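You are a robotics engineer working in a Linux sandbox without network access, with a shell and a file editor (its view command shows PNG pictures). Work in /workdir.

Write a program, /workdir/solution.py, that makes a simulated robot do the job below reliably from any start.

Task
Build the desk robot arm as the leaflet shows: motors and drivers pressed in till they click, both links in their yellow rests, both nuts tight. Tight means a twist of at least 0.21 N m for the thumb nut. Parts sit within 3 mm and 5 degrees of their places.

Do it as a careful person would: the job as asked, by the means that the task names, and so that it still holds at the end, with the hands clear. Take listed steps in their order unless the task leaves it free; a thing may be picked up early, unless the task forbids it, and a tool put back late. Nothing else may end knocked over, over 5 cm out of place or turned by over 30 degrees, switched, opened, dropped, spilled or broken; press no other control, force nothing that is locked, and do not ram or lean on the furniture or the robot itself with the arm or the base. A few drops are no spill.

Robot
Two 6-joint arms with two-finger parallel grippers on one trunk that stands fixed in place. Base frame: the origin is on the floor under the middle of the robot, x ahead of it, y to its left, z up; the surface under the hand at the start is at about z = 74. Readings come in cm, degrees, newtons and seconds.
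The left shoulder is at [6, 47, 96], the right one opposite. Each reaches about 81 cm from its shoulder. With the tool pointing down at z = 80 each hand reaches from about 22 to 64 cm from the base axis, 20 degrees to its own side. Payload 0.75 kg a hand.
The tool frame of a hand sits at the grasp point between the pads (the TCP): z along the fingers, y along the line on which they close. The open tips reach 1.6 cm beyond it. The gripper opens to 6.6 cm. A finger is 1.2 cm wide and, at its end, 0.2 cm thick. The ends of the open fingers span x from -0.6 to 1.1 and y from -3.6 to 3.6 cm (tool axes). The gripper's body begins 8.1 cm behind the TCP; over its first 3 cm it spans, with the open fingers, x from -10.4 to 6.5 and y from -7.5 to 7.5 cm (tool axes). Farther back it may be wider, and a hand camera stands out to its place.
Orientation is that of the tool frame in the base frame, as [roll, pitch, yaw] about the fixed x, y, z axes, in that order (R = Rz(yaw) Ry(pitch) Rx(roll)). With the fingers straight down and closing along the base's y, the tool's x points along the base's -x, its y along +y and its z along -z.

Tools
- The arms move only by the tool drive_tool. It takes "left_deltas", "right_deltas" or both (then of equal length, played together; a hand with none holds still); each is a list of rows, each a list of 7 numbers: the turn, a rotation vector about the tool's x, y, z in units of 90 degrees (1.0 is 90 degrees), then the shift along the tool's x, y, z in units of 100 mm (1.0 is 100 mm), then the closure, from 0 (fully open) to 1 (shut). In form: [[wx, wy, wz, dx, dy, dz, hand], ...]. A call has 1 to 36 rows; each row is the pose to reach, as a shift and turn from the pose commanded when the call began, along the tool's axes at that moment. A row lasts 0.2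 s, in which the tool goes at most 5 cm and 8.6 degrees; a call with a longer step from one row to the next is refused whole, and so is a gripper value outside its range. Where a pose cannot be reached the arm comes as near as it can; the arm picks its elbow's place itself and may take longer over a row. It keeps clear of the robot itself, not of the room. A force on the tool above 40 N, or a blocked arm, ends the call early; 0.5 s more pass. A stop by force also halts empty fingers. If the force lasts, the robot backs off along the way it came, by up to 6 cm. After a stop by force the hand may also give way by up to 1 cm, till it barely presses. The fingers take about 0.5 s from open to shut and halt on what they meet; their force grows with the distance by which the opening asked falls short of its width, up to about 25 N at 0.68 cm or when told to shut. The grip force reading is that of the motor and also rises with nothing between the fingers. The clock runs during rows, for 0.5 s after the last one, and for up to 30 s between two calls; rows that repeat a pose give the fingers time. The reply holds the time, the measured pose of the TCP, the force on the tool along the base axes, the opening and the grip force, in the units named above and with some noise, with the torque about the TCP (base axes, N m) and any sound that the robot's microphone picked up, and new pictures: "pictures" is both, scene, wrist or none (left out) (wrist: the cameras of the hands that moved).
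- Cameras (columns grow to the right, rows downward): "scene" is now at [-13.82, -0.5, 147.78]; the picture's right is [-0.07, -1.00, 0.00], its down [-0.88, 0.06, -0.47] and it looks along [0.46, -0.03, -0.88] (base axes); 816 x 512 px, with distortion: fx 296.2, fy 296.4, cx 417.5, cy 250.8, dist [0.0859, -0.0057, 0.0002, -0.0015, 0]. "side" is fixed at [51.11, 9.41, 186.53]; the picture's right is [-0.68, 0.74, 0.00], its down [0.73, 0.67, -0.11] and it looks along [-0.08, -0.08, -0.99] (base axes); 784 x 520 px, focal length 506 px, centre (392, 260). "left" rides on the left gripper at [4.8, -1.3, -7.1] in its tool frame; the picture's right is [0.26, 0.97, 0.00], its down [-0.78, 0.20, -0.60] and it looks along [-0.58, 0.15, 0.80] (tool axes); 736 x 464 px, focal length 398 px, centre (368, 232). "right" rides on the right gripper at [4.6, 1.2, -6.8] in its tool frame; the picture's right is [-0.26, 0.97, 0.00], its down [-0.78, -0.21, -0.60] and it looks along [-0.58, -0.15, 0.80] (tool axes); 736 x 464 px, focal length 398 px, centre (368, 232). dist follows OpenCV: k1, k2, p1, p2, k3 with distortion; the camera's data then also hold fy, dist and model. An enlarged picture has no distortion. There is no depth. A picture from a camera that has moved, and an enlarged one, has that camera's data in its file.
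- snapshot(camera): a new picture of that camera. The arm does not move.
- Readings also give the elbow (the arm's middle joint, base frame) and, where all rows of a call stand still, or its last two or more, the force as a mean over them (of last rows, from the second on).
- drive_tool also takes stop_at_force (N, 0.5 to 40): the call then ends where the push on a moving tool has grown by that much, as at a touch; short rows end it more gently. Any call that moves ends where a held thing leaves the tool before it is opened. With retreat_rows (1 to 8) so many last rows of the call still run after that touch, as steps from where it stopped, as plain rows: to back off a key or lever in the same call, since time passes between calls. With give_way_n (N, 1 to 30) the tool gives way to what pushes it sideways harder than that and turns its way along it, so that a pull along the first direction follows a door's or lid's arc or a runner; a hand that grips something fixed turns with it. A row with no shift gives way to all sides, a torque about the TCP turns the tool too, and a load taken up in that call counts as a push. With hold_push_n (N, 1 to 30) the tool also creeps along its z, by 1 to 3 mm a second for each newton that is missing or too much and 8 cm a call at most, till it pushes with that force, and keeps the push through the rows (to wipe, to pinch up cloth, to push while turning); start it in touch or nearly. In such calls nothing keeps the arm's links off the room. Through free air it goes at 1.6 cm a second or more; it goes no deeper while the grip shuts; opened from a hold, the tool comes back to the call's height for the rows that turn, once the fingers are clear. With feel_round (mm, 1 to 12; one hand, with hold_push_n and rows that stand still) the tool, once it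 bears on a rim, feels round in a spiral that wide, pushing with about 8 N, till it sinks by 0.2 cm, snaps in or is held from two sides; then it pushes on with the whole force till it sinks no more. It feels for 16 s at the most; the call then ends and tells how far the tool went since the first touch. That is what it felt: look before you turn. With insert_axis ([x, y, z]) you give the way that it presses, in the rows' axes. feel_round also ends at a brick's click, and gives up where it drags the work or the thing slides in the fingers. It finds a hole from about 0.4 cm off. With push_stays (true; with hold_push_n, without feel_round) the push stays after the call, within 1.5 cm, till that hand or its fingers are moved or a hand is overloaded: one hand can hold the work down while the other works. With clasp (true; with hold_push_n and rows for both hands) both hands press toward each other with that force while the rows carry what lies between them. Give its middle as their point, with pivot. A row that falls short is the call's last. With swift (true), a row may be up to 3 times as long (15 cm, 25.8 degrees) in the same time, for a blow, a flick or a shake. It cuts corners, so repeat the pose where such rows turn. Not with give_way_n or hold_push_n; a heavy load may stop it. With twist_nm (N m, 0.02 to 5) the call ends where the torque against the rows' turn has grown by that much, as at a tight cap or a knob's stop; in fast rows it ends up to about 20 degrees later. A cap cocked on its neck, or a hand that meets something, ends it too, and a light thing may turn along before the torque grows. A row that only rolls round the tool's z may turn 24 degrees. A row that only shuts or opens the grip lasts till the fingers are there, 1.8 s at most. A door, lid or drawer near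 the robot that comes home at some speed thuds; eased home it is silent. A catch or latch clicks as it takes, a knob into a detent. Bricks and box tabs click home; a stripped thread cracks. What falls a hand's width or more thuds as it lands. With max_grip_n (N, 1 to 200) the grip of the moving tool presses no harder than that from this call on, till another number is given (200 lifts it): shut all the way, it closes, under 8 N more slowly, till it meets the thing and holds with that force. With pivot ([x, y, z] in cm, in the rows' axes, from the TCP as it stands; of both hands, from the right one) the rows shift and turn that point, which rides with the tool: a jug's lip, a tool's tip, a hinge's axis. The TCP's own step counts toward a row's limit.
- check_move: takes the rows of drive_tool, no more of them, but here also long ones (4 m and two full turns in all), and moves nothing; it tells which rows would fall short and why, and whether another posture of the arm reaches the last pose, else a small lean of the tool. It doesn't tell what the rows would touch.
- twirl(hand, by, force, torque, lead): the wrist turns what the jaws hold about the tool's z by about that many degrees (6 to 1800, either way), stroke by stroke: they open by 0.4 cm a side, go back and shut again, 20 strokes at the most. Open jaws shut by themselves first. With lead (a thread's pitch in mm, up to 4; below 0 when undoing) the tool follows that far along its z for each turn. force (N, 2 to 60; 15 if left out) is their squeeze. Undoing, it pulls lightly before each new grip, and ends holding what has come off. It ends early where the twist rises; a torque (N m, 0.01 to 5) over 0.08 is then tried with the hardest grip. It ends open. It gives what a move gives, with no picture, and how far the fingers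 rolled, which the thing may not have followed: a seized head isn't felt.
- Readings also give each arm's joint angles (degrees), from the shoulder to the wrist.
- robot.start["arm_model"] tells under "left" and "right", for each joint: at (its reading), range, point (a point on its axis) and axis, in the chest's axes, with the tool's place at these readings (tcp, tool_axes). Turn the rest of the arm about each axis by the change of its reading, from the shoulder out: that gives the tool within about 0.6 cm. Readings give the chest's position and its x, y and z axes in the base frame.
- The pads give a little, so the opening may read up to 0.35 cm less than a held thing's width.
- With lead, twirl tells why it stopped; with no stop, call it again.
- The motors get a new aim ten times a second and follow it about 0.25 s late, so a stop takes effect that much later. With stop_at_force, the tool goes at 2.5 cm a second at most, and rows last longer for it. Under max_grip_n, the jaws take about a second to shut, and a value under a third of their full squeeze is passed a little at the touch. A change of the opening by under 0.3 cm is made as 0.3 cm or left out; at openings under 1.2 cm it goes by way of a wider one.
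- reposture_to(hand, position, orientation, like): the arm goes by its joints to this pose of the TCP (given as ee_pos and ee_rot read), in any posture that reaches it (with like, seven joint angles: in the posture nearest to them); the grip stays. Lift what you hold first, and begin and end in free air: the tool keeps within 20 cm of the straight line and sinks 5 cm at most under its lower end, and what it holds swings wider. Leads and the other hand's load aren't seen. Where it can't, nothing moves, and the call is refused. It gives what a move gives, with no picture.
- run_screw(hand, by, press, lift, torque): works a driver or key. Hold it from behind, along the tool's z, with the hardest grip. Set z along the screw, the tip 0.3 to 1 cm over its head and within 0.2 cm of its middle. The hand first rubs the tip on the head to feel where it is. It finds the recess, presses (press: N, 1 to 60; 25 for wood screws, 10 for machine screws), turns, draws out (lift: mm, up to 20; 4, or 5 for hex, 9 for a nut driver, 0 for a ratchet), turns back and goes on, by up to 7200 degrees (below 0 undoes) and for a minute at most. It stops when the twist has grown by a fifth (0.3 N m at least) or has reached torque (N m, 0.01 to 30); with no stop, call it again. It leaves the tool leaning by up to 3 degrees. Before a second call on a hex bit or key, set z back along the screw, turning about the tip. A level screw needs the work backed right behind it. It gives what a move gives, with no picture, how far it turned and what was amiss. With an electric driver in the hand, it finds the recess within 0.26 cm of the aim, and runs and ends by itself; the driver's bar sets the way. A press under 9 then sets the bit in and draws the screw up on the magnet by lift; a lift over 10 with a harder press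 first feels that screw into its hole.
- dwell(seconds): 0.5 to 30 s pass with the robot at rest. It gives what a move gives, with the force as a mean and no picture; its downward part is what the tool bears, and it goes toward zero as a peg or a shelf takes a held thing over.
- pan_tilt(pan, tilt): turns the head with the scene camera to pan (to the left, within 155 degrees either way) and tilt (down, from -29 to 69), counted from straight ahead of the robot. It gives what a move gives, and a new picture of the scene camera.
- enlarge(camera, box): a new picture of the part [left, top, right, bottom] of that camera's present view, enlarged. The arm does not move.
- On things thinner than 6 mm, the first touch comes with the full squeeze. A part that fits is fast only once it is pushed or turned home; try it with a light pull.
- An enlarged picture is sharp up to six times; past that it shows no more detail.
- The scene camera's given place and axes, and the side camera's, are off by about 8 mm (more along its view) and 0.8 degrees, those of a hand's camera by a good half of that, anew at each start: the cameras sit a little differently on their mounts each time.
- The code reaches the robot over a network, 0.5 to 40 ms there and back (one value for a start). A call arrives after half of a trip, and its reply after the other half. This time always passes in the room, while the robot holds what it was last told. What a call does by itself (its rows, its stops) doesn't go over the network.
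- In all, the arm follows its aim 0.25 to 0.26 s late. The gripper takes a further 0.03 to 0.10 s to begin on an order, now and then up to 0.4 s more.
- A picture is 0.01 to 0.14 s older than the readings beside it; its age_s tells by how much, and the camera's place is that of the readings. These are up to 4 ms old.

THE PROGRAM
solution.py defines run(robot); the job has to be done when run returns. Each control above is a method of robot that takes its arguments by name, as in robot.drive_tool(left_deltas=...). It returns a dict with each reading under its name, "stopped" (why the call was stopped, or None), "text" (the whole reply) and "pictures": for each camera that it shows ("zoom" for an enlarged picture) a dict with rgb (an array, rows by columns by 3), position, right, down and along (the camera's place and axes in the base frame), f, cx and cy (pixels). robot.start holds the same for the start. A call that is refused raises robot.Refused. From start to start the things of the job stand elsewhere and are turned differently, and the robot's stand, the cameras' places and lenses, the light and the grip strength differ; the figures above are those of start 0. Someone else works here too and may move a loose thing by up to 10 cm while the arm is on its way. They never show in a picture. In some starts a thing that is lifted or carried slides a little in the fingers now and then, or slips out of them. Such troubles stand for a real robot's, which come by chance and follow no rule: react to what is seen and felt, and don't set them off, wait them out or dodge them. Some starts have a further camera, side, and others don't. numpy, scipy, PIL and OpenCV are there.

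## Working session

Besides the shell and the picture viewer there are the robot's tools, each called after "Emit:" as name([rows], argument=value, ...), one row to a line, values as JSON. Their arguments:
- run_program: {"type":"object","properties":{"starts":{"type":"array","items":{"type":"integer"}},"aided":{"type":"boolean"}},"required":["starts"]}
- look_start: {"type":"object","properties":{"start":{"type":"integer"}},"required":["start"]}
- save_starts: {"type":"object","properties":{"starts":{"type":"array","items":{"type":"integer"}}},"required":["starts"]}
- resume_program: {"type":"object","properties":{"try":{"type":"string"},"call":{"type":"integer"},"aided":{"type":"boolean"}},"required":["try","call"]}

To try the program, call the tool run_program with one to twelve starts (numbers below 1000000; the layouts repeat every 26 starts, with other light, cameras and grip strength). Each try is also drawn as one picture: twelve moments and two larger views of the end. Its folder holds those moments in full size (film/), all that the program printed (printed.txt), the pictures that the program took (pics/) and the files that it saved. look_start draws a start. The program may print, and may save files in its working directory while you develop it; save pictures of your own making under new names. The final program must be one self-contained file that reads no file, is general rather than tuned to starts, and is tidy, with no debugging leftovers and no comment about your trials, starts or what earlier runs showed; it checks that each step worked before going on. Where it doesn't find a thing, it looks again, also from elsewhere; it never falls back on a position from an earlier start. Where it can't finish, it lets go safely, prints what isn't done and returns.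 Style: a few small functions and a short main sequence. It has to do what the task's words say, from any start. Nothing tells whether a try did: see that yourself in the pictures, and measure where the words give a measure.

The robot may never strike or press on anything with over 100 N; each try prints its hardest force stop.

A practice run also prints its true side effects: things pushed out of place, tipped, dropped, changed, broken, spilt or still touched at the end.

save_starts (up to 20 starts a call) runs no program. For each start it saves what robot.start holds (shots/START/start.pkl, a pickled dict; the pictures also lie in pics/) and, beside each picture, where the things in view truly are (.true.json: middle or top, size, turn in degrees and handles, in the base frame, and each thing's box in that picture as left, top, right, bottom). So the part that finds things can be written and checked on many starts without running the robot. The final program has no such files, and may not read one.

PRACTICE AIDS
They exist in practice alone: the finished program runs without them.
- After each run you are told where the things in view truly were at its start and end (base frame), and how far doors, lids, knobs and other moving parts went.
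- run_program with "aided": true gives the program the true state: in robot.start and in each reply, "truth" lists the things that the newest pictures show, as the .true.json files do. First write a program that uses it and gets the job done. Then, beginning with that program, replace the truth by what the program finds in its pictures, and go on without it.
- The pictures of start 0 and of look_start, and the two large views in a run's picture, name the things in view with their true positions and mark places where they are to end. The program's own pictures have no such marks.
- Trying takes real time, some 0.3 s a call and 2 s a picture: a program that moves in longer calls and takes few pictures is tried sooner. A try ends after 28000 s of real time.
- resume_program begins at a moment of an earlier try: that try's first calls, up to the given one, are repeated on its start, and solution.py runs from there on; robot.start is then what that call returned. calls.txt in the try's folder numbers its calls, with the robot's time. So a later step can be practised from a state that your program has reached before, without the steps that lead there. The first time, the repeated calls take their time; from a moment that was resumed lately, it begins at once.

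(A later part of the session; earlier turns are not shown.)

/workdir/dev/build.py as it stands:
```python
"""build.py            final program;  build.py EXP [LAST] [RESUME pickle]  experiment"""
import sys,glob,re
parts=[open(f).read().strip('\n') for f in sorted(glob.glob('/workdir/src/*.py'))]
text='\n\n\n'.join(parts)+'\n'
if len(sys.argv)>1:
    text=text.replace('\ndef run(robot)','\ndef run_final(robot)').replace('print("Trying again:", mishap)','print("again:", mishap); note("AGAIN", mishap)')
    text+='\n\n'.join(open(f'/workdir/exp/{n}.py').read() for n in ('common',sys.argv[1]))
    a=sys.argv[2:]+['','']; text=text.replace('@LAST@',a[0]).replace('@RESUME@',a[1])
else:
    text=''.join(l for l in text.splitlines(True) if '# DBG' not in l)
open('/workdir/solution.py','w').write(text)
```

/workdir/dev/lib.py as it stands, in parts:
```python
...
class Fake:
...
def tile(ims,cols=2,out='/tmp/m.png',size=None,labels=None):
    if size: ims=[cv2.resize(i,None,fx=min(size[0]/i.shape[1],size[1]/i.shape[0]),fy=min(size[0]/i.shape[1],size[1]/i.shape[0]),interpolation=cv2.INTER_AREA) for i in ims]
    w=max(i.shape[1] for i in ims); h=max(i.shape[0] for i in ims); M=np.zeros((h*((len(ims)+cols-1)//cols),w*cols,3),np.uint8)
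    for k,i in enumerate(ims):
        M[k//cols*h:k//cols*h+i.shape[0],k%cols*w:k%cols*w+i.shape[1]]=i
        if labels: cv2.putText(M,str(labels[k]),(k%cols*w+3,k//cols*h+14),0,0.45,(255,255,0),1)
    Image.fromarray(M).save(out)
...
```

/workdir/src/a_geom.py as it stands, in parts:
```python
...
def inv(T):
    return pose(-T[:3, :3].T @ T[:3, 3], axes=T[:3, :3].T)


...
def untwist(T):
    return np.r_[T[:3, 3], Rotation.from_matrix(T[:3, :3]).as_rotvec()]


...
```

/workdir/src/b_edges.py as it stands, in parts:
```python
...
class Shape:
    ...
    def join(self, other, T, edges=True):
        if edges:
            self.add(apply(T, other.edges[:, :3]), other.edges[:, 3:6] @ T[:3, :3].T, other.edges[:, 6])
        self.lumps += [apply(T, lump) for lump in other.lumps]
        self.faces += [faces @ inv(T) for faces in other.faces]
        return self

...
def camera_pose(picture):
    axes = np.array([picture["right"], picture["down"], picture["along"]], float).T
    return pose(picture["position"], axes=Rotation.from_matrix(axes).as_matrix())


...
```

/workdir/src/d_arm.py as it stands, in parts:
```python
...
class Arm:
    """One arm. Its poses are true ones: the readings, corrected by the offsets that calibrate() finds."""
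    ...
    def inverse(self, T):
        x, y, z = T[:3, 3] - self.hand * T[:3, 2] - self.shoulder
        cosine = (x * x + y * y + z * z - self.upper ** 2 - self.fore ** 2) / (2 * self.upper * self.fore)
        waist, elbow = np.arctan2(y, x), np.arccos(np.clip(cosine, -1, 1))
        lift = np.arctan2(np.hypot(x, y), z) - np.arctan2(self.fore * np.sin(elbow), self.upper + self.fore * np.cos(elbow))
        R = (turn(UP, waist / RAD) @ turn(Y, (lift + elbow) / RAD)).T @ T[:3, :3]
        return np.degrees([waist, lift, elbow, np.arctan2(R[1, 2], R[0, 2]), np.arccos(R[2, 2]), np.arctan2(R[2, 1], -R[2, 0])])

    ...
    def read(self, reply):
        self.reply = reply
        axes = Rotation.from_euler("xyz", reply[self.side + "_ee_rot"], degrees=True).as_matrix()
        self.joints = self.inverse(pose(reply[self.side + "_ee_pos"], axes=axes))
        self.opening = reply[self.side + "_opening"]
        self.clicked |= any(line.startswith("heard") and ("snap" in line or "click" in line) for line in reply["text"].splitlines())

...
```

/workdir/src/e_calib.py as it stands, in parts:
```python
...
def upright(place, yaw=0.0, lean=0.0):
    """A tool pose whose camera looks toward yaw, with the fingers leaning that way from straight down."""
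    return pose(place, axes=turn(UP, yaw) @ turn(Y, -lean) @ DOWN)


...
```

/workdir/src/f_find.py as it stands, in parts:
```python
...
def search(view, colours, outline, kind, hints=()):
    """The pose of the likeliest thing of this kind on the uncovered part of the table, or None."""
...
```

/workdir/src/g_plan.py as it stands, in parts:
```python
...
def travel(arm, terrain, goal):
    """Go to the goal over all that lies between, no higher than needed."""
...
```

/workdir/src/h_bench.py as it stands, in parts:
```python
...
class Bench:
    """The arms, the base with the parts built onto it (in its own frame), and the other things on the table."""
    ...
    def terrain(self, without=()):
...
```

```bash
cd /workdir; cat > dev/hops.py <<'EOF'
"""summary of hops in logs: for each HOP the last land line, KIN/PLACE/PROBE"""
import sys,re
for f in sys.argv[2:]:
    print('##',f); cur=None; pat=sys.argv[1]
    L=open(f).read().split('\n')
    out=[]
    for l in L:
        w=l.split(None,2)
        if len(w)<3: continue
        r=w[2]
        if r.startswith('HOP'):
            cur=dict(c=w[0],h=r[4:],n=0,x=[]); out.append(cur)
        elif cur is None: continue
        elif r.startswith('land'): cur['n']+=1; cur['l']=re.sub(r'\s+',' ',r[5:])
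        elif r.startswith(('KIN','PLACE')): cur['x'].append(re.sub(r'\s+',' ',r))
        elif r.startswith('jig'): cur['x'].append('J')
        elif r.startswith('PROBE'): cur['x'].append('PROBE '+re.sub(r'\s+',' ',r[r.index('seen')+5:r.index('ahead')]))
        elif r.startswith('CHECK'): cur['x'].append('OK'); cur=None
        elif r.startswith('AGAIN'): cur['x'].append(r[:60]); cur=None
    for c in out:
        if re.search(pat,c['h']): print(c['c'],c['h'],'n%d'%c['n'],c.get('l'),' '.join(c['x']))
EOF
python3 dev/hops.py cup runs/027_start{11,14,18,10,8,20,24,12}/log.txt
```

```text
## runs/027_start11/log.txt
219 cup right 8 (0, 0) 93.82 n9 -0.40 [-0.03 -0.01 0.01] 17.70 PROBE [-0.04 0.16 0.46] tilt 0.55 
236 cup right 8 (1, 0) 94.16 n6 -0.29 [-0.04 -0.06 0.02] 12.60 PROBE [-0.03 0.2 0.47] tilt 0.61 
250 cup right 8 (-1, 0) 94.19 n9 -0.40 [-0.01 0.01 0.02] 14.90 PROBE [-0.17 0.1 0.48] tilt 0.30 
267 cup right 8 (0, 1) 93.81 n12 -0.40 [ 0.13 0.16 -0. ] 8.80 PROBE [-0.01 0.41 0.46] tilt 0.23 
287 cup right 8 (0, -1) 93.61 n14 -0.20 [-0.01 -0.02 0.03] 4.40 PROBE [0.01 0.08 0.47] tilt 0.21 
310 cup right 8 (0, 0) 93.95 n11 -0.40 [0.11 0.09 0.01] 14.30 PROBE [0.04 0.29 0.48] tilt 0.97 
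329 cup right 8 (2, 0) 93.91 n6 -0.34 [0.03 0.03 0.01] 12.00 PROBE [0.13 0.37 0.47] tilt 0.17 
343 cup right 8 (-2, 0) 93.55 n8 -0.40 [0.07 0.1 0.03] 12.60 PROBE [-0.18 0.07 0.47] tilt 0.19 
359 cup right 8 (1, 1) 93.83 n6 -0.37 [0.11 0.1 0. ] 12.30 PROBE [0.04 0.43 0.46] tilt 0.37 
373 cup right 8 (-1, -1) 94.21 n14 0.20 [-0.01 -0.06 0.03] 1.00 PROBE [-0.05 -0.08 0.49] tilt 0.40 
396 cup right 8 (1, -1) 94.09 n6 -0.40 [ 0.11 0.13 -0. ] 11.40 PROBE [0.22 0.28 0.46] tilt 0.18 
410 cup right 8 (-1, 1) 94.10 n10 -0.40 [0.12 0.12 0.01] 11.80 PROBE [-0.13 0.25 0.47] tilt 0.28  AGAIN the cup does not go in
458 cup right 8 (0, 0) 94.21 n10 -0.40 [0.08 0.04 0.01] 14.40 PROBE [0.02 0.22 0.47] tilt 0.75 
476 cup right 8 (1, 0) 94.44 n9 -0.40 [0.05 0.01 0.02] 13.80 PROBE [0.06 0.19 0.49] tilt 0.34 
493 cup right 8 (-1, 0) 94.56 n7 -0.40 [ 0.04 0.04 -0. ] 13.20 PROBE [-0.12 0.13 0.46] tilt 0.31 
508 cup right 8 (0, 1) 94.38 n9 -0.40 [ 0.18 -0. 0.02] 13.50 PROBE [0.01 0.2 0.47] tilt 0.32 
525 cup right 8 (0, -1) 94.05 n8 -0.40 [0.04 0.06 0.01] 13.70 PROBE [0.03 0.1 0.48] tilt 0.31 
541 cup right 8 (0, 0) 93.95 n10 -0.40 [ 0.06 0.1 -0.02] 13.00 PROBE [0.02 0.25 0.47] tilt 0.39 
559 cup right 8 (2, 0) 94.42 n5 -0.34 [0.11 0.12 0. ] 10.90 PROBE [0.19 0.42 0.47] tilt 0.14 
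572 cup right 8 (-2, 0) 94.17 n10 -0.40 [ 0.07 0.05 -0.01] 14.30 PROBE [-0.16 0.05 0.44] tilt 0.75 
590 cup right 8 (1, 1) 94.44 n8 -0.40 [0.11 0.15 0.01] 13.60 PROBE [0.05 0.48 0.46] tilt 0.23 
606 cup right 8 (-1, -1) 94.93 n6 -0.40 [ 0.03 -0.05 -0.39] 2.10 KIN [ 0.02 -0.07 -0.11] PLACE [ 0.05 -0. -0.01] 0.89 OK
## runs/027_start14/log.txt
257 cup right 16 (0, 0) 99.99 n9 -0.40 [0.02 0.06 0.01] 11.90 PROBE [0.1 0.15 0.46] tilt 0.83 
274 cup right 16 (1, 0) 98.95 n6 -0.30 [ 0.04 0.17 -0.01] 11.60 PROBE [0.23 0.31 0.45] tilt 0.15 
288 cup right 16 (-1, 0) 98.97 n8 -0.40 [ 0.04 0.11 -0.04] 15.30 PROBE [0. 0.15 0.45] tilt 0.29 
304 cup right 16 (0, 1) 98.33 n13 -0.40 [ 0.08 -0.06 -0.05] 12.60 PROBE [0.09 0.06 0.46] tilt 0.57 
325 cup right 16 (0, -1) 99.47 n6 -0.40 [ 0.05 0.04 -0.02] 14.70 PROBE [ 0.21 -0.02 0.46] tilt 0.36 
339 cup right 16 (0, 0) 99.22 n6 -0.34 [ 0.04 -0.05 -0.01] 15.40 PROBE [0.11 0.03 0.45] tilt 0.25 
353 cup right 16 (2, 0) 99.26 n6 -0.34 [ 0.08 -0.06 -0.02] 8.60 PROBE [0.35 0.14 0.46] tilt 0.56 
367 cup right 16 (-2, 0) 98.86 n6 -0.49 [ 0.05 -0.01 -0.43] 1.90 KIN [ 0.08 0.1 -0.03] PLACE [-0.05 0.01 0.05] 0.18 OK
## runs/027_start18/log.txt
257 cup right 16 (0, 0) 99.91 n12 -0.20 [0.06 0.01 0.12] 8.10 PROBE [ 0.09 -0.1 0.46] tilt 0.31 
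277 cup right 16 (1, 0) 99.15 n7 -0.40 [0. 0.01 0.02] 16.60 PROBE [0.13 0.01 0.45] tilt 0.46 
292 cup right 16 (-1, 0) 99.14 n13 -0.20 [0. 0.06 0.07] 6.20 PROBE [-0.04 -0.06 0.33] tilt 0.15 
313 cup right 16 (0, 1) 99.08 n9 -0.40 [-0.01 -0.05 -0.4 ] 3.30 KIN [ 0. -0.06 -0. ] PLACE [-0.01 0.03 -0.04] 0.40 OK
## runs/027_start10/log.txt
248 cup right 8 (0, 0) 93.92 n13 -0.40 [-0.02 -0.02 -0.36] 2.60 KIN [-0.07 -0.07 -0.01] PLACE [ 0.05 -0.1 0.01] 0.70 OK
## runs/027_start8/log.txt
407 cup right 16 (0, 0) 102.11 n9 -0.40 [ 0.05 0.05 -0.28] 5.20 KIN [0.04 0. 0.09] PLACE [ 0.06 -0.01 0.02] 0.65 OK
## runs/027_start20/log.txt
285 cup left 8 (0, 0) 67.78 n9 -0.40 [ 0.03 -0.04 0.05] 11.70 PROBE [ 0.03 -0.1 0.48] tilt 0.17 
302 cup left 8 (1, 0) 66.76 n6 -0.20 [ 0.11 -0.06 0.08] 8.20 PROBE [ 0.07 -0.18 0.49] tilt 0.56 
316 cup left 8 (-1, 0) 66.77 n13 -0.60 [ 0.01 0.07 -0.44] 6.40 KIN [ 0.04 0.04 -0.04] PLACE [ 0.06 -0.09 -0.01] 0.52 OK
## runs/027_start24/log.txt
267 cup right 16 (0, 0) 101.84 n10 -0.40 [-0. -0.02 -0.39] 3.40 KIN [-0. -0.05 0.01] PLACE [ 0.18 -0.1 0.02] 0.93 OK
## runs/027_start12/log.txt
307 cup left 8 (0, 0) 67.06 n7 -0.49 [-0.01 -0.04 -0.38] 6.50 KIN [ 0.02 -0.06 0.02] PLACE [-0.03 0.03 -0.01] 1.11 OK
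```

```bash
cd /workdir; sed -n '/===== cup/,/===== first/p' runs/027_start11/log.txt | grep -vE "  land" | cut -c1-150 | sed -n '8,100p'
```

```text
211 305   seen 0.84 91 [ 0.01 -0.02  0.01  0.05 -0.12  0.  ]
219 315   load 0.90 59 [-0.05 -0.01  0.03 -0.12 -0.08  0.  ]
219 315   base 0.77 112 [ 0.02  0.11 -0.01]
219 315   HOP cup right 8 (0, 0) 93.82
232 325   load 0.80 59 [-0.   -0.    0.01  0.25 -0.17  0.  ]
232 325   base 0.76 97 [-0.02  0.03 -0.02]
232 325   PROBE cup right kin [-0.03 -0.01  0.41] seen [-0.04  0.16  0.46] tilt 0.55 ahead [0.47 0.51]
236 328   load 0.93 59 [-0.    0.    0.    0.21 -0.03  0.  ]
236 328   base 0.75 119 [-0.04 -0.03 -0.  ]
236 328   HOP cup right 8 (1, 0) 94.16
246 335   load 0.76 59 [-0.   -0.   -0.    0.08  0.03 -0.  ]
246 335   base 0.71 95 [ 0.02  0.04 -0.  ]
246 335   PROBE cup right kin [0.04 0.02 0.42] seen [-0.03  0.2   0.47] tilt 0.61 ahead [0.47 0.5 ]
250 338   load 0.90 59 [-0.01  0.    0.01  0.07 -0.08 -0.  ]
250 338   base 0.77 109 [ 0.01 -0.    0.  ]
250 338   HOP cup right 8 (-1, 0) 94.19
263 348   load 0.80 59 [-0.   -0.    0.   -0.07 -0.36 -0.  ]
263 348   base 0.74 87 [ 0.01  0.06 -0.02]
263 348   PROBE cup right kin [-0.09 -0.07  0.42] seen [-0.17  0.1   0.48] tilt 0.30 ahead [0.47 0.5 ]
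267 351   load 0.95 59 [ 0.01 -0.   -0.01  0.03 -0.16  0.  ]
267 351   base 0.77 115 [0.   0.01 0.01]
267 351   HOP cup right 8 (0, 1) 93.81
283 363   load 0.85 59 [-0.01  0.    0.02 -0.   -0.13 -0.  ]
283 363   base 0.72 94 [ 0.06  0.03 -0.01]
283 363   PROBE cup right kin [0.05 0.24 0.4 ] seen [-0.01  0.41  0.46] tilt 0.23 ahead [0.48 0.5 ]
287 366   load 0.93 59 [-0.01  0.    0.01 -0.02  0.05 -0.  ]
287 366   base 0.77 111 [ 0.01 -0.02  0.  ]
287 366   HOP cup right 8 (0, -1) 93.61
306 380   load 0.78 59 [ 0.   -0.   -0.    0.11 -0.36 -0.  ]
306 380   base 0.75 89 [ 0.01  0.04 -0.01]
306 380   PROBE cup right kin [ 0.1  -0.08  0.42] seen [0.01 0.08 0.47] tilt 0.21 ahead [0.47 0.5 ]
310 384   load 0.88 59 [ 0.    0.    0.   -0.16 -0.3   0.  ]
310 384   base 0.76 111 [-0.01  0.   -0.  ]
310 384   HOP cup right 8 (0, 0) 93.95
325 394   load 0.78 58 [-0.01  0.    0.02  0.04 -0.56 -0.  ]
325 394   base 0.76 95 [ 0.02  0.06 -0.01]
325 394   PROBE cup right kin [0.11 0.09 0.41] seen [0.04 0.29 0.48] tilt 0.97 ahead [0.47 0.5 ]
329 398   load 0.90 59 [-0.    0.    0.    0.06  0.14  0.  ]
329 398   base 0.73 110 [0.01 0.01 0.  ]
329 398   HOP cup right 8 (2, 0) 93.91
339 405   load 0.76 59 [-0.   -0.    0.   -0.02 -0.2  -0.  ]
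339 405   base 0.71 94 [ 0.02  0.01 -0.  ]
339 405   PROBE cup right kin [0.18 0.19 0.41] seen [0.13 0.37 0.47] tilt 0.17 ahead [0.47 0.5 ]
343 408   load 0.95 59 [ 0.01 -0.   -0.01 -0.03  0.04 -0.  ]
343 408   base 0.76 112 [-0.01 -0.02 -0.02]
343 408   HOP cup right 8 (-2, 0) 93.55
355 417   load 0.78 59 [-0.02 -0.    0.01  0.2   0.33  0.  ]
355 417   base 0.77 93 [ 0.01  0.05 -0.02]
355 417   PROBE cup right kin [-0.08 -0.06  0.43] seen [-0.18  0.07  0.47] tilt 0.19 ahead [0.48 0.5 ]
359 420   load 0.88 59 [-0.01 -0.    0.01  0.17  0.43 -0.  ]
359 420   base 0.73 107 [0.01 0.01 0.01]
359 420   HOP cup right 8 (1, 1) 93.83
369 427   load 0.78 59 [-0.   -0.    0.    0.04 -0.39 -0.  ]
369 427   base 0.72 96 [ 0.03  0.04 -0.01]
369 427   PROBE cup right kin [0.1  0.25 0.4 ] seen [0.04 0.43 0.46] tilt 0.37 ahead [0.48 0.51]
373 431   load 0.93 59 [-0.    0.    0.    0.02  0.11 -0.  ]
373 431   base 0.74 110 [-0.02  0.03  0.  ]
373 431   HOP cup right 8 (-1, -1) 94.21
392 444   load 0.81 59 [-0.01  0.    0.01  0.06 -0.18 -0.  ]
392 444   base 0.74 88 [ 0.03 -0.02 -0.  ]
392 444   PROBE cup right kin [-0.01 -0.22  0.42] seen [-0.05 -0.08  0.49] tilt 0.40 ahead [0.48 0.5 ]
396 448   load 0.90 59 [ 0.01 -0.   -0.01 -0.09 -0.05  0.  ]
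396 448   base 0.72 122 [ 0.02 -0.01  0.  ]
396 448   HOP cup right 8 (1, -1) 94.09
406 455   load 0.76 58 [ 0.    0.    0.    0.01  0.15 -0.  ]
406 455   base 0.76 96 [ 0.    0.01 -0.01]
406 455   PROBE cup right kin [0.26 0.14 0.4 ] seen [0.22 0.28 0.46] tilt 0.18 ahead [0.48 0.51]
410 458   load 0.90 58 [ 0.    0.   -0.   -0.08  0.11  0.  ]
410 458   base 0.73 113 [-0.01 -0.    0.01]
410 458   HOP cup right 8 (-1, 1) 94.10
424 468   load 0.84 58 [-0.01  0.    0.01 -0.    0.38 -0.  ]
424 468   base 0.74 96 [ 0.02  0.03 -0.01]
424 468   PROBE cup right kin [-0.04  0.12  0.41] seen [-0.13  0.25  0.47] tilt 0.28 ahead [0.49 0.51]
430 476   load 0.92 59 [ 0.01 -0.   -0.02  0.06  0.51 -0.  ]
435 482 AGAIN the cup does not go in
443 486 survey [36.99 -2.56] -90.83 ['bearing']
443 486 take cup right 8 [ 33.29 -33.3 ]
447 494   seen 0.84 93 [-0.06 -0.1   0.06 -0.   -0.04  0.  ]
450 496   seen 0.81 91 [-0.03 -0.01  0.03 -0.03 -0.12  0.  ]
458 506   load 0.90 62 [-0.1  -0.    0.    0.35  0.11 -0.  ]
458 506   base 0.78 119 [ 0.    0.04 -0.01]
458 506   HOP cup right 8 (0, 0) 94.21
472 516   load 0.72 60 [-0.01  0.    0.02  0.11 -0.61  0.  ]
472 516   base 0.74 99 [ 0.02  0.09 -0.01]
472 516   PROBE cup right kin [0.08 0.04 0.41] seen [0.02 0.22 0.47] tilt 0.75 ahead [0.48 0.51]
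476 519   load 0.87 61 [-0.   -0.    0.    0.18 -0.14 -0.  ]
476 519   base 0.78 115 [ 0.02  0.06 -0.  ]
476 519   HOP cup right 8 (1, 0) 94.44
489 528   load 0.78 60 [-0.01 -0.    0.02 -0.03 -0.36  0.  ]
489 528   base 0.73 99 [-0.02  0.01  0.  ]
489 528   PROBE cup right kin [0.12 0.09 0.42] seen [0.06 0.19 0.49] tilt 0.34 ahead [0.49 0.5 ]
493 532   load 0.88 60 [ 0.   -0.    0.    0.01  0.03 -0.  ]
493 532   base 0.73 113 [-0.01 -0.02 -0.  ]
```

```bash
cd /workdir; cat > exp/mount.py <<'EOF'
def run(robot):
    bench = Bench(robot)
    for arm in bench.arms:
        for k in range(4):
            if k > 1: travel(arm, bench.terrain(), upright((38, np.sign(arm.shoulder[1]) * (30 - 5 * k), 100), 30 * k - 90, 8))
            arm.read(robot.dwell(seconds=0.5)); t0 = arm.tool
            P = robot.snapshot(camera=arm.side)["pictures"][arm.side]
            arm.read(robot.dwell(seconds=0.5)); t1 = arm.tool
            t = camera_pose(P) @ inv(arm.given_mount)
            print(arm.side, k, untwist(inv(t0) @ t) * [1, 1, 1, 57, 57, 57], untwist(inv(t0) @ t1) * [1, 1, 1, 57, 57, 57])
    print(P['position'], P['right'], robot.start['left_ee_pos'], robot.start['pictures']['left']['position'], robot.start['pictures']['left']['right'])
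EOF
python3 dev/build.py mount
```

```text
(no output)
```

Emit:
run_program(starts=[11,14])

```text
start 11: the program ran to its end; ended at 24 s after 28 calls; force stops 0; side effects: none; picture: runs/028_start11/film.png
truly, at the start (base frame, cm): arm base middle [48.5, -7.0, 78.7], turned -90.0 degrees; upper arm link middle [60.5, 25.9, 78.0], turned 3.0 degrees; forearm link middle [47.9, -36.7, 75.0], turned -28.0 degrees; ball bearing middle [56.7, 11.7, 74.4], turned 163.0 degrees; large gear middle [43.6, 22.5, 74.9], turned 113.0 degrees; small gear middle [33.8, 36.5, 74.8], turned -52.0 degrees; ball bearing middle [36.2, -48.9, 74.4], turned 88.0 degrees; large gear middle [32.3, -41.2, 74.9], turned -85.0 degrees; small gear middle [47.2, -26.5, 74.8], turned -138.0 degrees; suction cup middle [36.7, -28.4, 75.2], turned -116.0 degrees; guide bush middle [27.7, -14.1, 75.2], turned -82.0 degrees; lift rod middle [62.9, -38.0, 80.2], turned -86.0 degrees; tall motor middle [34.9, 18.6, 77.1], turned 161.0 degrees; short motor middle [69.1, -40.7, 76.4], turned -69.0 degrees; thumb nut middle [52.0, 18.9, 74.8], turned -3.0 degrees; motor driver middle [26.6, 13.3, 75.2], turned 76.0 degrees
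truly, at the end (base frame, cm): arm base middle [48.5, -7.0, 78.7], turned -90.0 degrees; upper arm link middle [60.5, 25.9, 78.0], turned 3.0 degrees; forearm link middle [47.9, -36.7, 75.0], turned -28.0 degrees; ball bearing middle [56.7, 11.7, 74.4], turned 163.0 degrees; large gear middle [43.6, 22.5, 74.9], turned 113.0 degrees; small gear middle [33.8, 36.5, 74.8], turned -52.0 degrees; ball bearing middle [36.2, -48.9, 74.4], turned 88.0 degrees; large gear middle [32.3, -41.2, 74.9], turned -85.0 degrees; small gear middle [47.2, -26.5, 74.8], turned -138.0 degrees; suction cup middle [36.7, -28.4, 75.2], turned -116.0 degrees; guide bush middle [27.7, -14.1, 75.2], turned -82.0 degrees; lift rod middle [62.9, -38.0, 80.2], turned -86.0 degrees; tall motor middle [34.9, 18.6, 77.1], turned 161.0 degrees; short motor middle [69.1, -40.7, 76.4], turned -69.0 degrees; thumb nut middle [52.0, 18.9, 74.8], turned -3.0 degrees; motor driver middle [26.6, 13.3, 75.2], turned 76.0 degrees
left 0 [ 0.   -0.01  0.   -0.01 -0.09 -0.  ] [-0.   0.   0.   0.  -0.1 -0. ]
left 1 [-0.    0.   -0.01 -0.01 -0.    0.01] [0. 0. 0. 0. 0. 0.]
left 2 [ 0.01 -0.01  0.01 -0.04 -0.06 -0.04] [ 0.01  0.   -0.01 -0.    0.    0.  ]
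left 3 [-0.01 -0.01  0.02  0.03 -0.01  0.02] [-0.01 -0.02 -0.02  0.11 -0.    0.1 ]
right 0 [-0.03 -0.01 -0.01  0.    0.04  0.  ] [-0.01 -0.02  0.    0.    0.   -0.  ]
right 1 [-0.03  0.02  0.    0.02  0.04 -0.01] [ 0.01  0.    0.   -0.   -0.   -0.  ]
right 2 [-0.03 -0.08 -0.04  0.06  0.02 -0.01] [-0.   -0.01  0.02  0.1   0.    0.  ]
right 3 [-0.05  0.02 -0.03  0.06  0.06  0.04] [-0.01  0.03 -0.01  0.    0.   -0.  ]
[ 32.   -13.66 106.44] [0.25 0.97 0.04] [34.68, 7.1, 98.34] [ 30.03   5.81 105.35] [-0.25  0.97  0.01]

start 14: the program ran to its end; ended at 24 s after 28 calls; force stops 0; side effects: none; picture: runs/028_start14/film.png
truly, at the start (base frame, cm): arm base middle [48.5, 3.0, 78.7], turned -90.0 degrees; upper arm link middle [43.8, 42.4, 78.0], turned -102.0 degrees; forearm link middle [49.1, -28.8, 75.0], turned -127.0 degrees; ball bearing middle [33.2, 4.5, 74.4], turned -163.0 degrees; large gear middle [61.1, 11.0, 74.9], turned 89.0 degrees; small gear middle [63.8, 34.3, 74.8], turned -61.0 degrees; ball bearing middle [61.2, 0.6, 74.4], turned -108.0 degrees; large gear middle [37.9, -19.6, 74.9], turned 122.0 degrees; small gear middle [30.4, -2.4, 74.8], turned 134.0 degrees; suction cup middle [36.5, 13.4, 75.2], turned 163.0 degrees; guide bush middle [53.0, -16.7, 75.2], turned 105.0 degrees; lift rod middle [60.2, -29.8, 80.2], turned -87.0 degrees; tall motor middle [28.4, 36.0, 77.1], turned 28.0 degrees; short motor middle [41.8, -42.7, 76.4], turned -12.0 degrees; thumb nut middle [55.7, 25.3, 74.8], turned 86.0 degrees; motor driver middle [36.0, 28.6, 75.2], turned -32.0 degrees
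truly, at the end (base frame, cm): arm base middle [48.5, 3.0, 78.7], turned -90.0 degrees; upper arm link middle [43.8, 42.4, 78.0], turned -102.0 degrees; forearm link middle [49.1, -28.8, 75.0], turned -127.0 degrees; ball bearing middle [33.2, 4.5, 74.4], turned -163.0 degrees; large gear middle [61.1, 11.0, 74.9], turned 89.0 degrees; small gear middle [63.8, 34.3, 74.8], turned -61.0 degrees; ball bearing middle [61.2, 0.6, 74.4], turned -108.0 degrees; large gear middle [37.9, -19.6, 74.9], turned 122.0 degrees; small gear middle [30.4, -2.4, 74.8], turned 134.0 degrees; suction cup middle [36.5, 13.4, 75.2], turned 163.0 degrees; guide bush middle [53.0, -16.7, 75.2], turned 105.0 degrees; lift rod middle [60.2, -29.8, 80.2], turned -87.0 degrees; tall motor middle [28.4, 36.0, 77.1], turned 28.0 degrees; short motor middle [41.8, -42.7, 76.4], turned -12.0 degrees; thumb nut middle [55.7, 25.3, 74.8], turned 86.0 degrees; motor driver middle [36.0, 28.6, 75.2], turned -32.0 degrees
left 0 [-0.    0.01 -0.   -0.01  0.    0.03] [-0.    0.01  0.01 -0.    0.   -0.  ]
left 1 [ 0.    0.   -0.   -0.03  0.01  0.03] [-0.    0.01  0.01  0.   -0.   -0.  ]
left 2 [ 0.    0.02  0.01 -0.05  0.   -0.01] [ 0.01  0.   -0.    0.   -0.    0.  ]
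left 3 [ 0.01 -0.03  0.02 -0.04 -0.03  0.06] [-0.01 -0.02 -0.02  0.   -0.1  -0.  ]
right 0 [-0.01 -0.03 -0.05  0.03  0.05 -0.05] [ 0.   -0.   -0.01  0.    0.1  -0.  ]
right 1 [-0.01 -0.03 -0.04  0.03 -0.04 -0.05] [-0.    0.    0.01  0.   -0.   -0.  ]
right 2 [ 0.   -0.05 -0.05 -0.03  0.01 -0.05] [-0.   -0.02  0.   -0.   -0.    0.  ]
right 3 [-0.02  0.01 -0.03  0.04 -0.02 -0.04] [-0.01  0.04  0.    0.    0.    0.  ]
[ 32.31 -13.53 106.31] [0.26 0.97 0.04] [33.13, 12.54, 101.28] [ 28.42  11.16 108.4 ] [-0.26  0.97  0.01]
```

```bash
cd /workdir; cat > exp/mount.py <<'EOF'
def run(robot):
    bench = Bench(robot)
    np.set_printoptions(precision=3)
    arm = bench.arms[1]
    def show(tag, T, T0): print(tag, (T[:3, 3] - T0[:3, 3]), arm.inverse(T) - arm.inverse(T0))
    for k, (p, yaw) in enumerate((((38, -20, 100), -30), ((34.5, -14, 92), 48), ((44, -34, 92), 10), ((34.5, -14, 92), 108))):
        travel(arm, bench.terrain(), upright(p, yaw, 8))
        T0 = arm.tool
        for j in range(2):
            arm.read(robot.dwell(seconds=0.5)); show('dwell', arm.tool, T0)
            P = robot.snapshot(camera=arm.side)["pictures"][arm.side]; show('snap ', camera_pose(P) @ inv(arm.given_mount), T0)
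        r = robot.drive_tool(right_deltas=[[0, 0, 0, 0, 0, 0, 0]], pictures='wrist'); arm.read(r); show('drive', arm.tool, T0)
        P = r['pictures']['right']; show('pic  ', camera_pose(P) @ inv(arm.given_mount), T0)
        print(r['right_ee_pos'], r['right_ee_rot'], [list(map(float, P[n])) for n in ('position', 'right', 'down', 'along')], P.keys())
EOF
python3 dev/build.py mount
```

```text
(no output)
```

Emit:
run_program(starts=[11])

```text
start 11: the program ran to its end; ended at 24 s after 24 calls; force stops 0; side effects: none; picture: runs/029_start11/film.png
truly, at the start (base frame, cm): arm base middle [48.5, -7.0, 78.7], turned -90.0 degrees; upper arm link middle [60.5, 25.9, 78.0], turned 3.0 degrees; forearm link middle [47.9, -36.7, 75.0], turned -28.0 degrees; ball bearing middle [56.7, 11.7, 74.4], turned 163.0 degrees; large gear middle [43.6, 22.5, 74.9], turned 113.0 degrees; small gear middle [33.8, 36.5, 74.8], turned -52.0 degrees; ball bearing middle [36.2, -48.9, 74.4], turned 88.0 degrees; large gear middle [32.3, -41.2, 74.9], turned -85.0 degrees; small gear middle [47.2, -26.5, 74.8], turned -138.0 degrees; suction cup middle [36.7, -28.4, 75.2], turned -116.0 degrees; guide bush middle [27.7, -14.1, 75.2], turned -82.0 degrees; lift rod middle [62.9, -38.0, 80.2], turned -86.0 degrees; tall motor middle [34.9, 18.6, 77.1], turned 161.0 degrees; short motor middle [69.1, -40.7, 76.4], turned -69.0 degrees; thumb nut middle [52.0, 18.9, 74.8], turned -3.0 degrees; motor driver middle [26.6, 13.3, 75.2], turned 76.0 degrees
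truly, at the end (base frame, cm): arm base middle [48.5, -7.0, 78.7], turned -90.0 degrees; upper arm link middle [60.5, 25.9, 78.0], turned 3.0 degrees; forearm link middle [47.9, -36.7, 75.0], turned -28.0 degrees; ball bearing middle [56.7, 11.7, 74.4], turned 163.0 degrees; large gear middle [43.6, 22.5, 74.9], turned 113.0 degrees; small gear middle [33.8, 36.5, 74.8], turned -52.0 degrees; ball bearing middle [36.2, -48.9, 74.4], turned 88.0 degrees; large gear middle [32.3, -41.2, 74.9], turned -85.0 degrees; small gear middle [47.2, -26.5, 74.8], turned -138.0 degrees; suction cup middle [36.7, -28.4, 75.2], turned -116.0 degrees; guide bush middle [27.7, -14.1, 75.2], turned -82.0 degrees; lift rod middle [62.9, -38.0, 80.2], turned -86.0 degrees; tall motor middle [34.9, 18.6, 77.1], turned 161.0 degrees; short motor middle [69.1, -40.7, 76.4], turned -69.0 degrees; thumb nut middle [52.0, 18.9, 74.8], turned -3.0 degrees; motor driver middle [26.6, 13.3, 75.2], turned 76.0 degrees
0.058]
dwell [ 0.07 -0.08 -0.15] [-0.176  0.146  0.08   0.063 -0.084  0.139]
snap  [ 0.065 -0.147 -0.109] [-0.229  0.061  0.119  0.043 -0.012  0.058]
drive [ 0.08 -0.08 -0.16] [-0.186  0.162  0.075  0.063 -0.098  0.131]
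pic   [ 0.064 -0.148 -0.119] [-0.228  0.069  0.128  0.043 -0.016  0.064]
[38.03, -20.16, 99.47] [-179.2, 7.6, 150.0] [[33.64, -16.11, 105.84], [0.7034, 0.7106, 0.0199], [0.4997, -0.5142, 0.697], [0.5055, -0.4803, -0.7168]] dict_keys(['position', 'right', 'down', 'along', 'f', 'cx', 'cy', 'age_s', 'rgb'])
dwell [-0.05  0.07 -0.04] [ 0.104  0.008  0.081  0.012 -0.19  -0.1  ]
snap  [-0.095  0.17  -0.011] [ 0.238  0.111 -0.139  0.003  0.004  0.083]
dwell [-0.07  0.06 -0.07] [ 0.115  0.051  0.07   0.014 -0.121 -0.09 ]
snap  [-0.108  0.158 -0.045] [ 0.239  0.128 -0.097  0.008 -0.013  0.074]
drive [-0.09  0.05 -0.09] [ 0.127  0.03   0.142  0.011 -0.173 -0.076]
pic   [-0.121  0.156 -0.068] [ 0.249  0.143 -0.076  0.009 -0.023  0.08 ]
[34.47, -13.79, 92.01] [-179.8, 8.2, -131.8] [[29.53, -17.22, 98.32], [-0.5521, 0.8331, 0.0336], [0.6069, 0.374, 0.7013], [0.5716, 0.4075, -0.7121]] dict_keys(['position', 'right', 'down', 'along', 'f', 'cx', 'cy', 'age_s', 'rgb'])
dwell [ 0.04 -0.06 -0.01] [-0.138  0.031 -0.021  0.092 -0.025  0.11 ]
snap  [ 0.088 -0.034  0.025] [-0.097  0.112 -0.209  0.026  0.115  0.217]
dwell [ 0.06 -0.06 -0.01] [-0.148  0.063 -0.065  0.093 -0.013  0.099]
snap  [ 0.099 -0.034  0.036] [-0.101  0.115 -0.236  0.021  0.13   0.222]
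drive [ 0.07 -0.06  0.  ] [-0.101  0.08  -0.111 -0.032  0.033  0.215]
pic   [ 0.109 -0.035  0.036] [-0.107  0.129 -0.256  0.022  0.131  0.221]
[43.97, -33.94, 92.05] [179.4, 7.8, -170.2] [[38.02, -33.73, 98.43], [0.0833, 0.9955, 0.0458], [0.7142, -0.0917, 0.6939], [0.695, -0.025, -0.7186]] dict_keys(['position', 'right', 'down', 'along', 'f', 'cx', 'cy', 'age_s', 'rgb'])
dwell [0.   0.03 0.01] [ 0.025  0.037 -0.078  0.002  0.049 -0.07 ]
snap  [-0.186  0.183  0.056] [ 0.342 -0.04  -0.052  0.005  0.042  0.303]
dwell [0.   0.05 0.02] [ 0.044  0.055 -0.125 -0.001  0.076 -0.047]
snap  [-0.176  0.205  0.058] [ 0.349 -0.012 -0.097  0.011  0.041  0.302]
drive [0.04 0.09 0.03] [ 0.043  0.147 -0.285 -0.005  0.144 -0.039]
pic   [-0.166  0.215  0.069] [ 0.349  0.001 -0.137  0.012  0.059  0.294]
[34.49, -14.09, 91.8] [-179.9, 7.6, -71.9] [[34.87, -19.93, 98.18], [-0.9977, -0.0597, 0.0323], [-0.0205, 0.7187, 0.695], [-0.0647, 0.6927, -0.7183]] dict_keys(['position', 'right', 'down', 'along', 'f', 'cx', 'cy', 'age_s', 'rgb'])
```

```bash
cd /workdir; cat > /tmp/t.py <<'EOF'
exec(open('/workdir/dev/lib.py').read())
Arm.find_mount=lambda s,p:s.given_mount
for n in list(range(0,26,2))+[11]:
    F=Fake(n); o=[]
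    for side in ('left','right'):
        a=Arm(F,side); m=F.start['arm_model'][side]
        tcp=np.array(m['tcp'])+F.start['chest position']
        j=np.array(F.start[side+'_joint angles'])[[0,1,3,4,5,6]]
        o+=[np.array(F.start[side+'_ee_pos'])-tcp]
    print(n,*o,F.start['chest position'])
print(m, F.start['right_joint angles'], a.joints)
EOF
python3 /tmp/t.py
```

```text
0 [ 0.03 -0.01  0.01] [0.02 0.   0.  ] [-0.01, 0.0, 95.99]
2 [-0.04  0.02  0.02] [-0.02  0.03  0.  ] [0.01, -0.01, 96.0]
4 [ 0.   -0.03  0.01] [ 0.01 -0.02  0.  ] [-0.01, 0.02, 96.0]
6 [ 0.03 -0.02  0.01] [ 0.04  0.01 -0.01] [-0.03, -0.0, 95.99]
8 [-0.01  0.01 -0.03] [-0.01  0.   -0.02] [-0.0, -0.01, 96.01]
10 [-0.01  0.01 -0.  ] [ 0.01  0.01 -0.03] [-0.01, -0.0, 96.01]
12 [ 0.03  0.01 -0.04] [ 0.03  0.   -0.02] [-0.04, 0.01, 96.03]
14 [-0.01  0.01 -0.01] [ 0.03 -0.01  0.02] [-0.01, 0.01, 96.0]
16 [-0.02 -0.02 -0.02] [-0.01 -0.01 -0.02] [0.01, 0.01, 96.01]
18 [-0.01 -0.    0.01] [-0.01  0.    0.03] [-0.0, 0.01, 95.99]
20 [-0.02  0.    0.01] [ 0.01  0.02 -0.  ] [0.0, -0.01, 96.01]
22 [-0.01 -0.01  0.  ] [-0.02 -0.02  0.02] [0.01, 0.01, 95.99]
24 [0.01 0.01 0.01] [ 0.02 -0.02  0.  ] [-0.02, 0.02, 95.99]
11 [ 0.   -0.01  0.01] [ 0.01 -0.01  0.01] [0.01, 0.01, 96.0]
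{'at': [49.67, 3.54, 0.0, 81.18, 0.0, 95.9, 49.52], 'range': [[-175.0, 175.0], [-104.0, 70.0], [0.0, 0.0], [2.0, 178.0], [-175.0, 175.0], [-105.0, 126.0], [-175.0, 175.0]], 'point': [[6.0, -47.0, -4.81], [6.0, -47.0, 0.0], [6.0, -47.0, 0.0], [11.05, -41.06, 29.57], [23.94, -25.87, 31.41], [30.38, -18.28, 32.33], [30.31, -18.37, 21.86]], 'axis': [[0.0, 0.0, 1.0], [-0.7623, 0.6472, 0.0], [0.0, 0.0, 0.0], [-0.7623, 0.6472, 0.0], [0.6445, 0.7591, 0.0919], [-0.7623, 0.6472, -0.0001], [-0.007, -0.0084, -0.9999]], 'slides': [False, False, False, False, False, False, False], 'tcp': [30.25, -18.45, 12.36], 'tool_axes': [[-1.0, -0.0018, 0.0063], [-0.0019, 1.0, -0.0084], [-0.0062, -0.0084, -0.9999]]} [49.7, 3.5, 0.0, 81.2, 0.0, 95.9, 49.5] [49.64 14.82 69.87 -0.02 95.95 49.54]
```

```bash
cd /workdir; python3 dev/hops.py driver runs/027_start{18,8,12,20,11,14}/log.txt; sed -n '/===== first driver/,$p' runs/027_start18/log.txt | grep -v land | head -40 | cut -c1-140
```

```text
## runs/027_start18/log.txt
385 first driver left 0 (0, 0) 51.93 n10 -0.60 [ 0.01 -0.1 -0.16] 10.30 PROBE [ 0.29 -0.08 0.72] tilt 15.52 
403 first driver left 0 (1, 0) 51.78 n6 -0.49 [-0.06 -0.02 -0.08] 10.80 PROBE [ 0.19 -0.02 0.55] tilt 0.37  AGAIN the first driver has swung round in the fingers
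521 first driver left 0 (0, 0) 52.12 n7 -0.60 [ 0.07 -0.05 -0.16] 11.00 PROBE [ 0.34 -0.06 0.72] tilt 15.67 
536 first driver left 0 (1, 0) 52.55 n6 -0.40 [-0.05 -0.02 -0.1 ] 6.70 PROBE [0.06 0.01 0.7 ] tilt 1.21  AGAIN the first driver has swung round in the fingers
## runs/027_start8/log.txt
446 first driver left 0 (0, 0) 54.27 n9 -0.54 [ 0.06 -0.08 -0.23] 6.90 KIN [ 0.08 -0.02 -0.12] PLACE [ 0.06 0.48 -0.01] 21.35 OK
486 second driver left 8 (0, 0) 44.88 n7 -0.51 [ 0.1 -0.08 -0.09] 7.40 PROBE [0.03 0.24 0.5 ] tilt 12.69 
501 second driver left 8 (1, 0) 47.70 n9 -0.40 [-0.04 0.01 -0.07] 6.10 PROBE [-0.09 0.28 0.59] tilt 14.97  AGAIN the second driver has swung round in the fingers
555 second driver left 8 (0, 0) 45.01 n6 -0.41 [ 0.01 -0.12 -0.06] 8.80 PROBE [-0.08 -0.09 0.63] tilt 0.44 
569 second driver left 8 (1, 0) 47.42 n12 -0.40 [-0.04 -0.1 -0. ] 7.30 PROBE [-0.11 -0.22 0.69] tilt 0.39 
589 second driver left 8 (-1, 0) 47.81 n12 -0.60 [ 0.07 -0.12 -0.53] 2.70 KIN [ 0.08 -0.11 0.02] PLACE [-0.63 -0. -0.01] 25.08 OK
## runs/027_start12/log.txt
346 first driver right 0 (0, 0) 38.79 n9 -0.60 [ 0.08 0.03 -0.27] 8.60 KIN [ 0.08 0.02 -0.15] PLACE [ 0.02 -0.59 -0.19] 22.59 OK
385 second driver right 8 (0, 0) 27.83 n14 0.20 [0.04 0.12 0.06] 0.80 PROBE [-0.08 0.12 0.77] tilt 0.51 
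408 second driver right 8 (1, 0) 33.80 n7 -0.60 [ 0.25 0.32 -0.09] 13.00 PROBE [0.11 0.47 0.71] tilt 0.51 
423 second driver right 8 (-1, 0) 31.93 n14 0.20 [ 0.08 -0.07 -0.1 ] 0.90 PROBE [-0.16 -0.25 0.64] tilt 5.63 
446 second driver right 8 (0, 1) 33.83 n13 -0.60 [ 0.05 0.03 -0.05] 10.80 PROBE [-0.22 0.15 0.72] tilt 0.17 
467 second driver right 8 (0, -1) 33.98 n14 0.20 [-0.05 -0.07 -0.09] 0.90 PROBE [-0.09 0. 0.68] tilt 0.75 
490 second driver right 8 (0, 0) 34.35 n8 -0.60 [ 0.07 0.12 -0.08] 8.60 PROBE [-0.1 0.18 0.68] tilt 0.08 
506 second driver right 8 (2, 0) 34.17 n4 -0.41 [ 0.05 0.12 -0.1 ] 6.70 PROBE [-0.07 0.38 0.7 ] tilt 0.43 
518 second driver right 8 (-2, 0) 32.39 n13 -0.60 [ 0.21 0.1 -0.18] 8.10 PROBE [-0.03 -0.12 0.34] tilt 0.45 
539 second driver right 8 (1, 1) 34.01 n7 -0.40 [ 0.09 0.06 -0.06] 9.70 PROBE [-0.17 0.23 0.74] tilt 0.71 
554 second driver right 8 (-1, -1) 34.37 n7 -0.40 [ 0.11 0.11 -0.29] 2.30 KIN [ 0.06 0.07 -0.07] PLACE [-0.64 0.03 -0.23] 27.79 OK
## runs/027_start20/log.txt
361 first driver right 0 (0, 0) 34.34 n8 -0.40 [ 0.01 0.02 -0.5 ] 2.10 KIN [ 0.04 0.06 -0.05] PLACE [ 0.08 -0.05 -0.07] 0.34 OK
453 second driver right 16 (0, 0) 40.37 n6 -0.60 [-0.02 0.07 -0.08] 13.70 PROBE [ 0.1 -0.04 0.63] tilt 0.64 
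467 second driver right 16 (1, 0) 42.41 n8 -0.40 [ 0.03 0.01 -0.03] 8.00 PROBE [ 0.14 -0.33 0.61] tilt 15.20 
483 second driver right 16 (-1, 0) 43.67 n11 -0.40 [0. 0.02 0.01] 6.40 PROBE [ 0.1 -0.17 0.72] tilt 0.49 
502 second driver right 16 (0, 1) 42.15 n4 -0.60 [ 0.04 0.09 -0.13] 9.30 PROBE [ 0.05 -0. 0.56] tilt 0.18 
514 second driver right 16 (0, -1) 43.14 n7 -0.40 [ 0.09 0.22 -0.02] 6.10 PROBE [0.29 0.09 0.68] tilt 0.22 
529 second driver right 16 (0, 0) 44.21 n8 -0.40 [ 0.06 0.1 -0.01] 7.10 PROBE [0.15 0.05 0.66] tilt 0.69 
545 second driver right 16 (2, 0) 43.80 n7 -0.40 [-0.01 0.05 -0.06] 8.50 PROBE [0.14 0.14 0.64] tilt 0.14 
560 second driver right 16 (-2, 0) 44.00 n6 -0.36 [0.07 0.09 0.04] 6.80 PROBE [ 0.12 -0.22 0.71] tilt 0.37 
574 second driver right 16 (1, 1) 45.03 n7 -0.40 [-0.01 -0.02 -0.35] 0.90 KIN [-0.04 -0.02 0.04] PLACE [0.03 0. 0.02] 0.19 OK
## runs/027_start11/log.txt
647 first driver left 0 (0, 0) 47.22 n10 -0.40 [ 0.04 -0.14 -0.12] 6.90 PROBE [ 0.03 -0.07 0.58] tilt 0.09 
665 first driver left 0 (1, 0) 49.79 n6 -0.40 [-0.08 0.08 -0.45] 1.40 KIN [-0.03 0.03 -0. ] PLACE [ 0.13 -0.01 -0.04] 1.54 OK
702 second driver left 8 (0, 0) 35.76 n5 -0.37 [ 0.11 -0.2 -0.05] 6.30 PROBE [ 0.1 -0.13 0.67] tilt 0.39 
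715 second driver left 8 (1, 0) 39.40 n8 -0.53 [ 0. -0.06 -0.1 ] 11.60 PROBE [ 0. -0.1 0.61] tilt 0.85 
731 second driver left 8 (-1, 0) 39.85 n10 -0.60 [ 0.04 -0.13 -0.29] 12.30 KIN [ 0. -0.13 0.01] PLACE [ 0.03 -0.01 0.19] 6.13 PROBE [ 0.01 -0.05 0.22] tilt 6.52 
756 second driver left 8 (0, 1) 42.56 n10 -0.40 [-0.07 -0.06 -0.31] 1.30 KIN [-0.07 -0.11 0. ] PLACE [-0.71 0.01 0.12] 24.70 OK
## runs/027_start14/log.txt
409 first driver left 0 (0, 0) 50.61 n7 -0.40 [ 0.06 -0.18 -0.03] 8.60 PROBE [ 0.1 -0.15 0.64] tilt 0.58 
424 first driver left 0 (1, 0) 53.88 n8 -0.40 [ 0.09 -0.19 -0. ] 10.80 PROBE [ 0.14 -0.3 0.67] tilt 0.57 
440 first driver left 0 (-1, 0) 53.54 n10 -0.60 [-0.07 -0.11 -0.54] 4.40 KIN [-0.02 -0.15 0.01] PLACE [ 0.07 -0.02 0.25] 7.58 OK
481 second driver left 8 (0, 0) 40.78 n7 -0.54 [-0.07 -0.06 -0.39] 1.60 KIN [-0.11 -0.06 -0. ] PLACE [0.02 0. 0. ] 0.59 OK
336 444 ===== first driver cpu 67.17
336 444 take driver left 0 [27.22 18.51]
341 454   seen 0.66 100 [ 0.08  0.01 -0.01  0.12  0.02  0.39]
344 456   seen 0.65 101 [-0.05 -0.01 -0.05  0.14  0.02 -0.02]
352 466   load 0.65 60 [-0.1   0.03 -0.04  0.08 16.36 -0.66]
352 466   base 0.88 265 [-0.09 -0.08 -0.03]
357 474   load 0.68 56 [  0.05   0.     0.03  -0.02 -16.83   0.2 ]
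362 482 AGAIN the first driver has swung round in the fingers
370 487 survey [37.43 -1.13] -90.05 []
370 487 take driver left 0 [27.22 18.49]
374 497   seen 0.67 99 [ 0.04  0.01  0.    0.06  0.01 -0.19]
377 499   seen 0.64 102 [ 0.01  0.02 -0.01  0.05  0.   -0.02]
385 509   load 0.62 56 [-0.11  0.01 -0.04  0.03  0.19 -0.73]
385 509   base 0.86 259 [-0.03  0.01 -0.03]
385 509   HOP first driver left 0 (0, 0) 51.93
399 520   load 0.71 52 [ -0.06   0.01   0.11  -0.09 -15.53   0.52]
399 520   base 0.79 244 [-0.    0.03 -0.04]
399 520   PROBE first driver left kin [ 0.01 -0.1   0.54] seen [ 0.29 -0.08  0.72] tilt 15.52 ahead [0.58 0.16]
403 523   load 0.75 53 [ -0.09   0.02   0.24  -0.14 -14.07   0.83]
403 523   base 0.85 264 [ 0.02  0.01 -0.06]
403 523   HOP first driver left 0 (1, 0) 51.78
413 532   load 0.75 55 [-0.02  0.    0.07  0.01 -0.39  0.01]
413 532   base 0.90 232 [-0.02  0.06 -0.04]
413 532   PROBE first driver left kin [0.05 0.01 0.62] seen [ 0.19 -0.02  0.55] tilt 0.37 ahead [0.36 0.16]
417 536   load 0.74 53 [-0.04 -0.    0.08  0.07 -1.69 -0.01]
417 536   base 0.88 226 [-0.02  0.01 -0.06]
422 544   load 0.72 54 [ 0.01  0.   -0.02  0.03 -0.14  0.1 ]
427 549 AGAIN the first driver has swung round in the fingers
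436 555 survey [37.43 -1.13] -90.06 []
436 555 take driver left 0 [27.19 18.41]
440 564   seen 0.67 99 [ 0.05 -0.    0.    0.08  0.01  0.4 ]
443 567   seen 0.57 101 [-0.04  0.02 -0.03 -0.    0.01 -0.04]
451 577   load 0.72 64 [-0.22  0.04 -0.18 -0.14 27.67 -0.75]
451 577   base 0.83 263 [-0.04  0.03 -0.05]
457 585   load 0.67 57 [  0.17  -0.     0.12  -0.08 -26.58   0.4 ]
463 596 AGAIN the first driver has swung round in the fingers
471 601 survey [37.43 -1.13] -90.04 []
471 601 take driver left 0 [27.15 18.42]
475 610   seen 0.68 99 [ 0.05 -0.01 -0.    0.17  0.    0.45]
478 612   seen 0.62 102 [-0.03  0.04 -0.02  0.03 -0.01  0.1 ]
```

```bash
cd /workdir; cat > /tmp/t.py <<'EOF'
exec(open('/workdir/dev/lib.py').read())
fs=['runs/027_start18/v%04d.jpg'%k for k in (344,352,357,385,399,451)]
ims=[np.asarray(Image.open(f)) for f in fs]
print(ims[0].shape)
tile([i[130:600,250:850] for i in ims],3,labels=fs)
EOF
python3 /tmp/t.py
```

```text
(696, 1104, 3)
```

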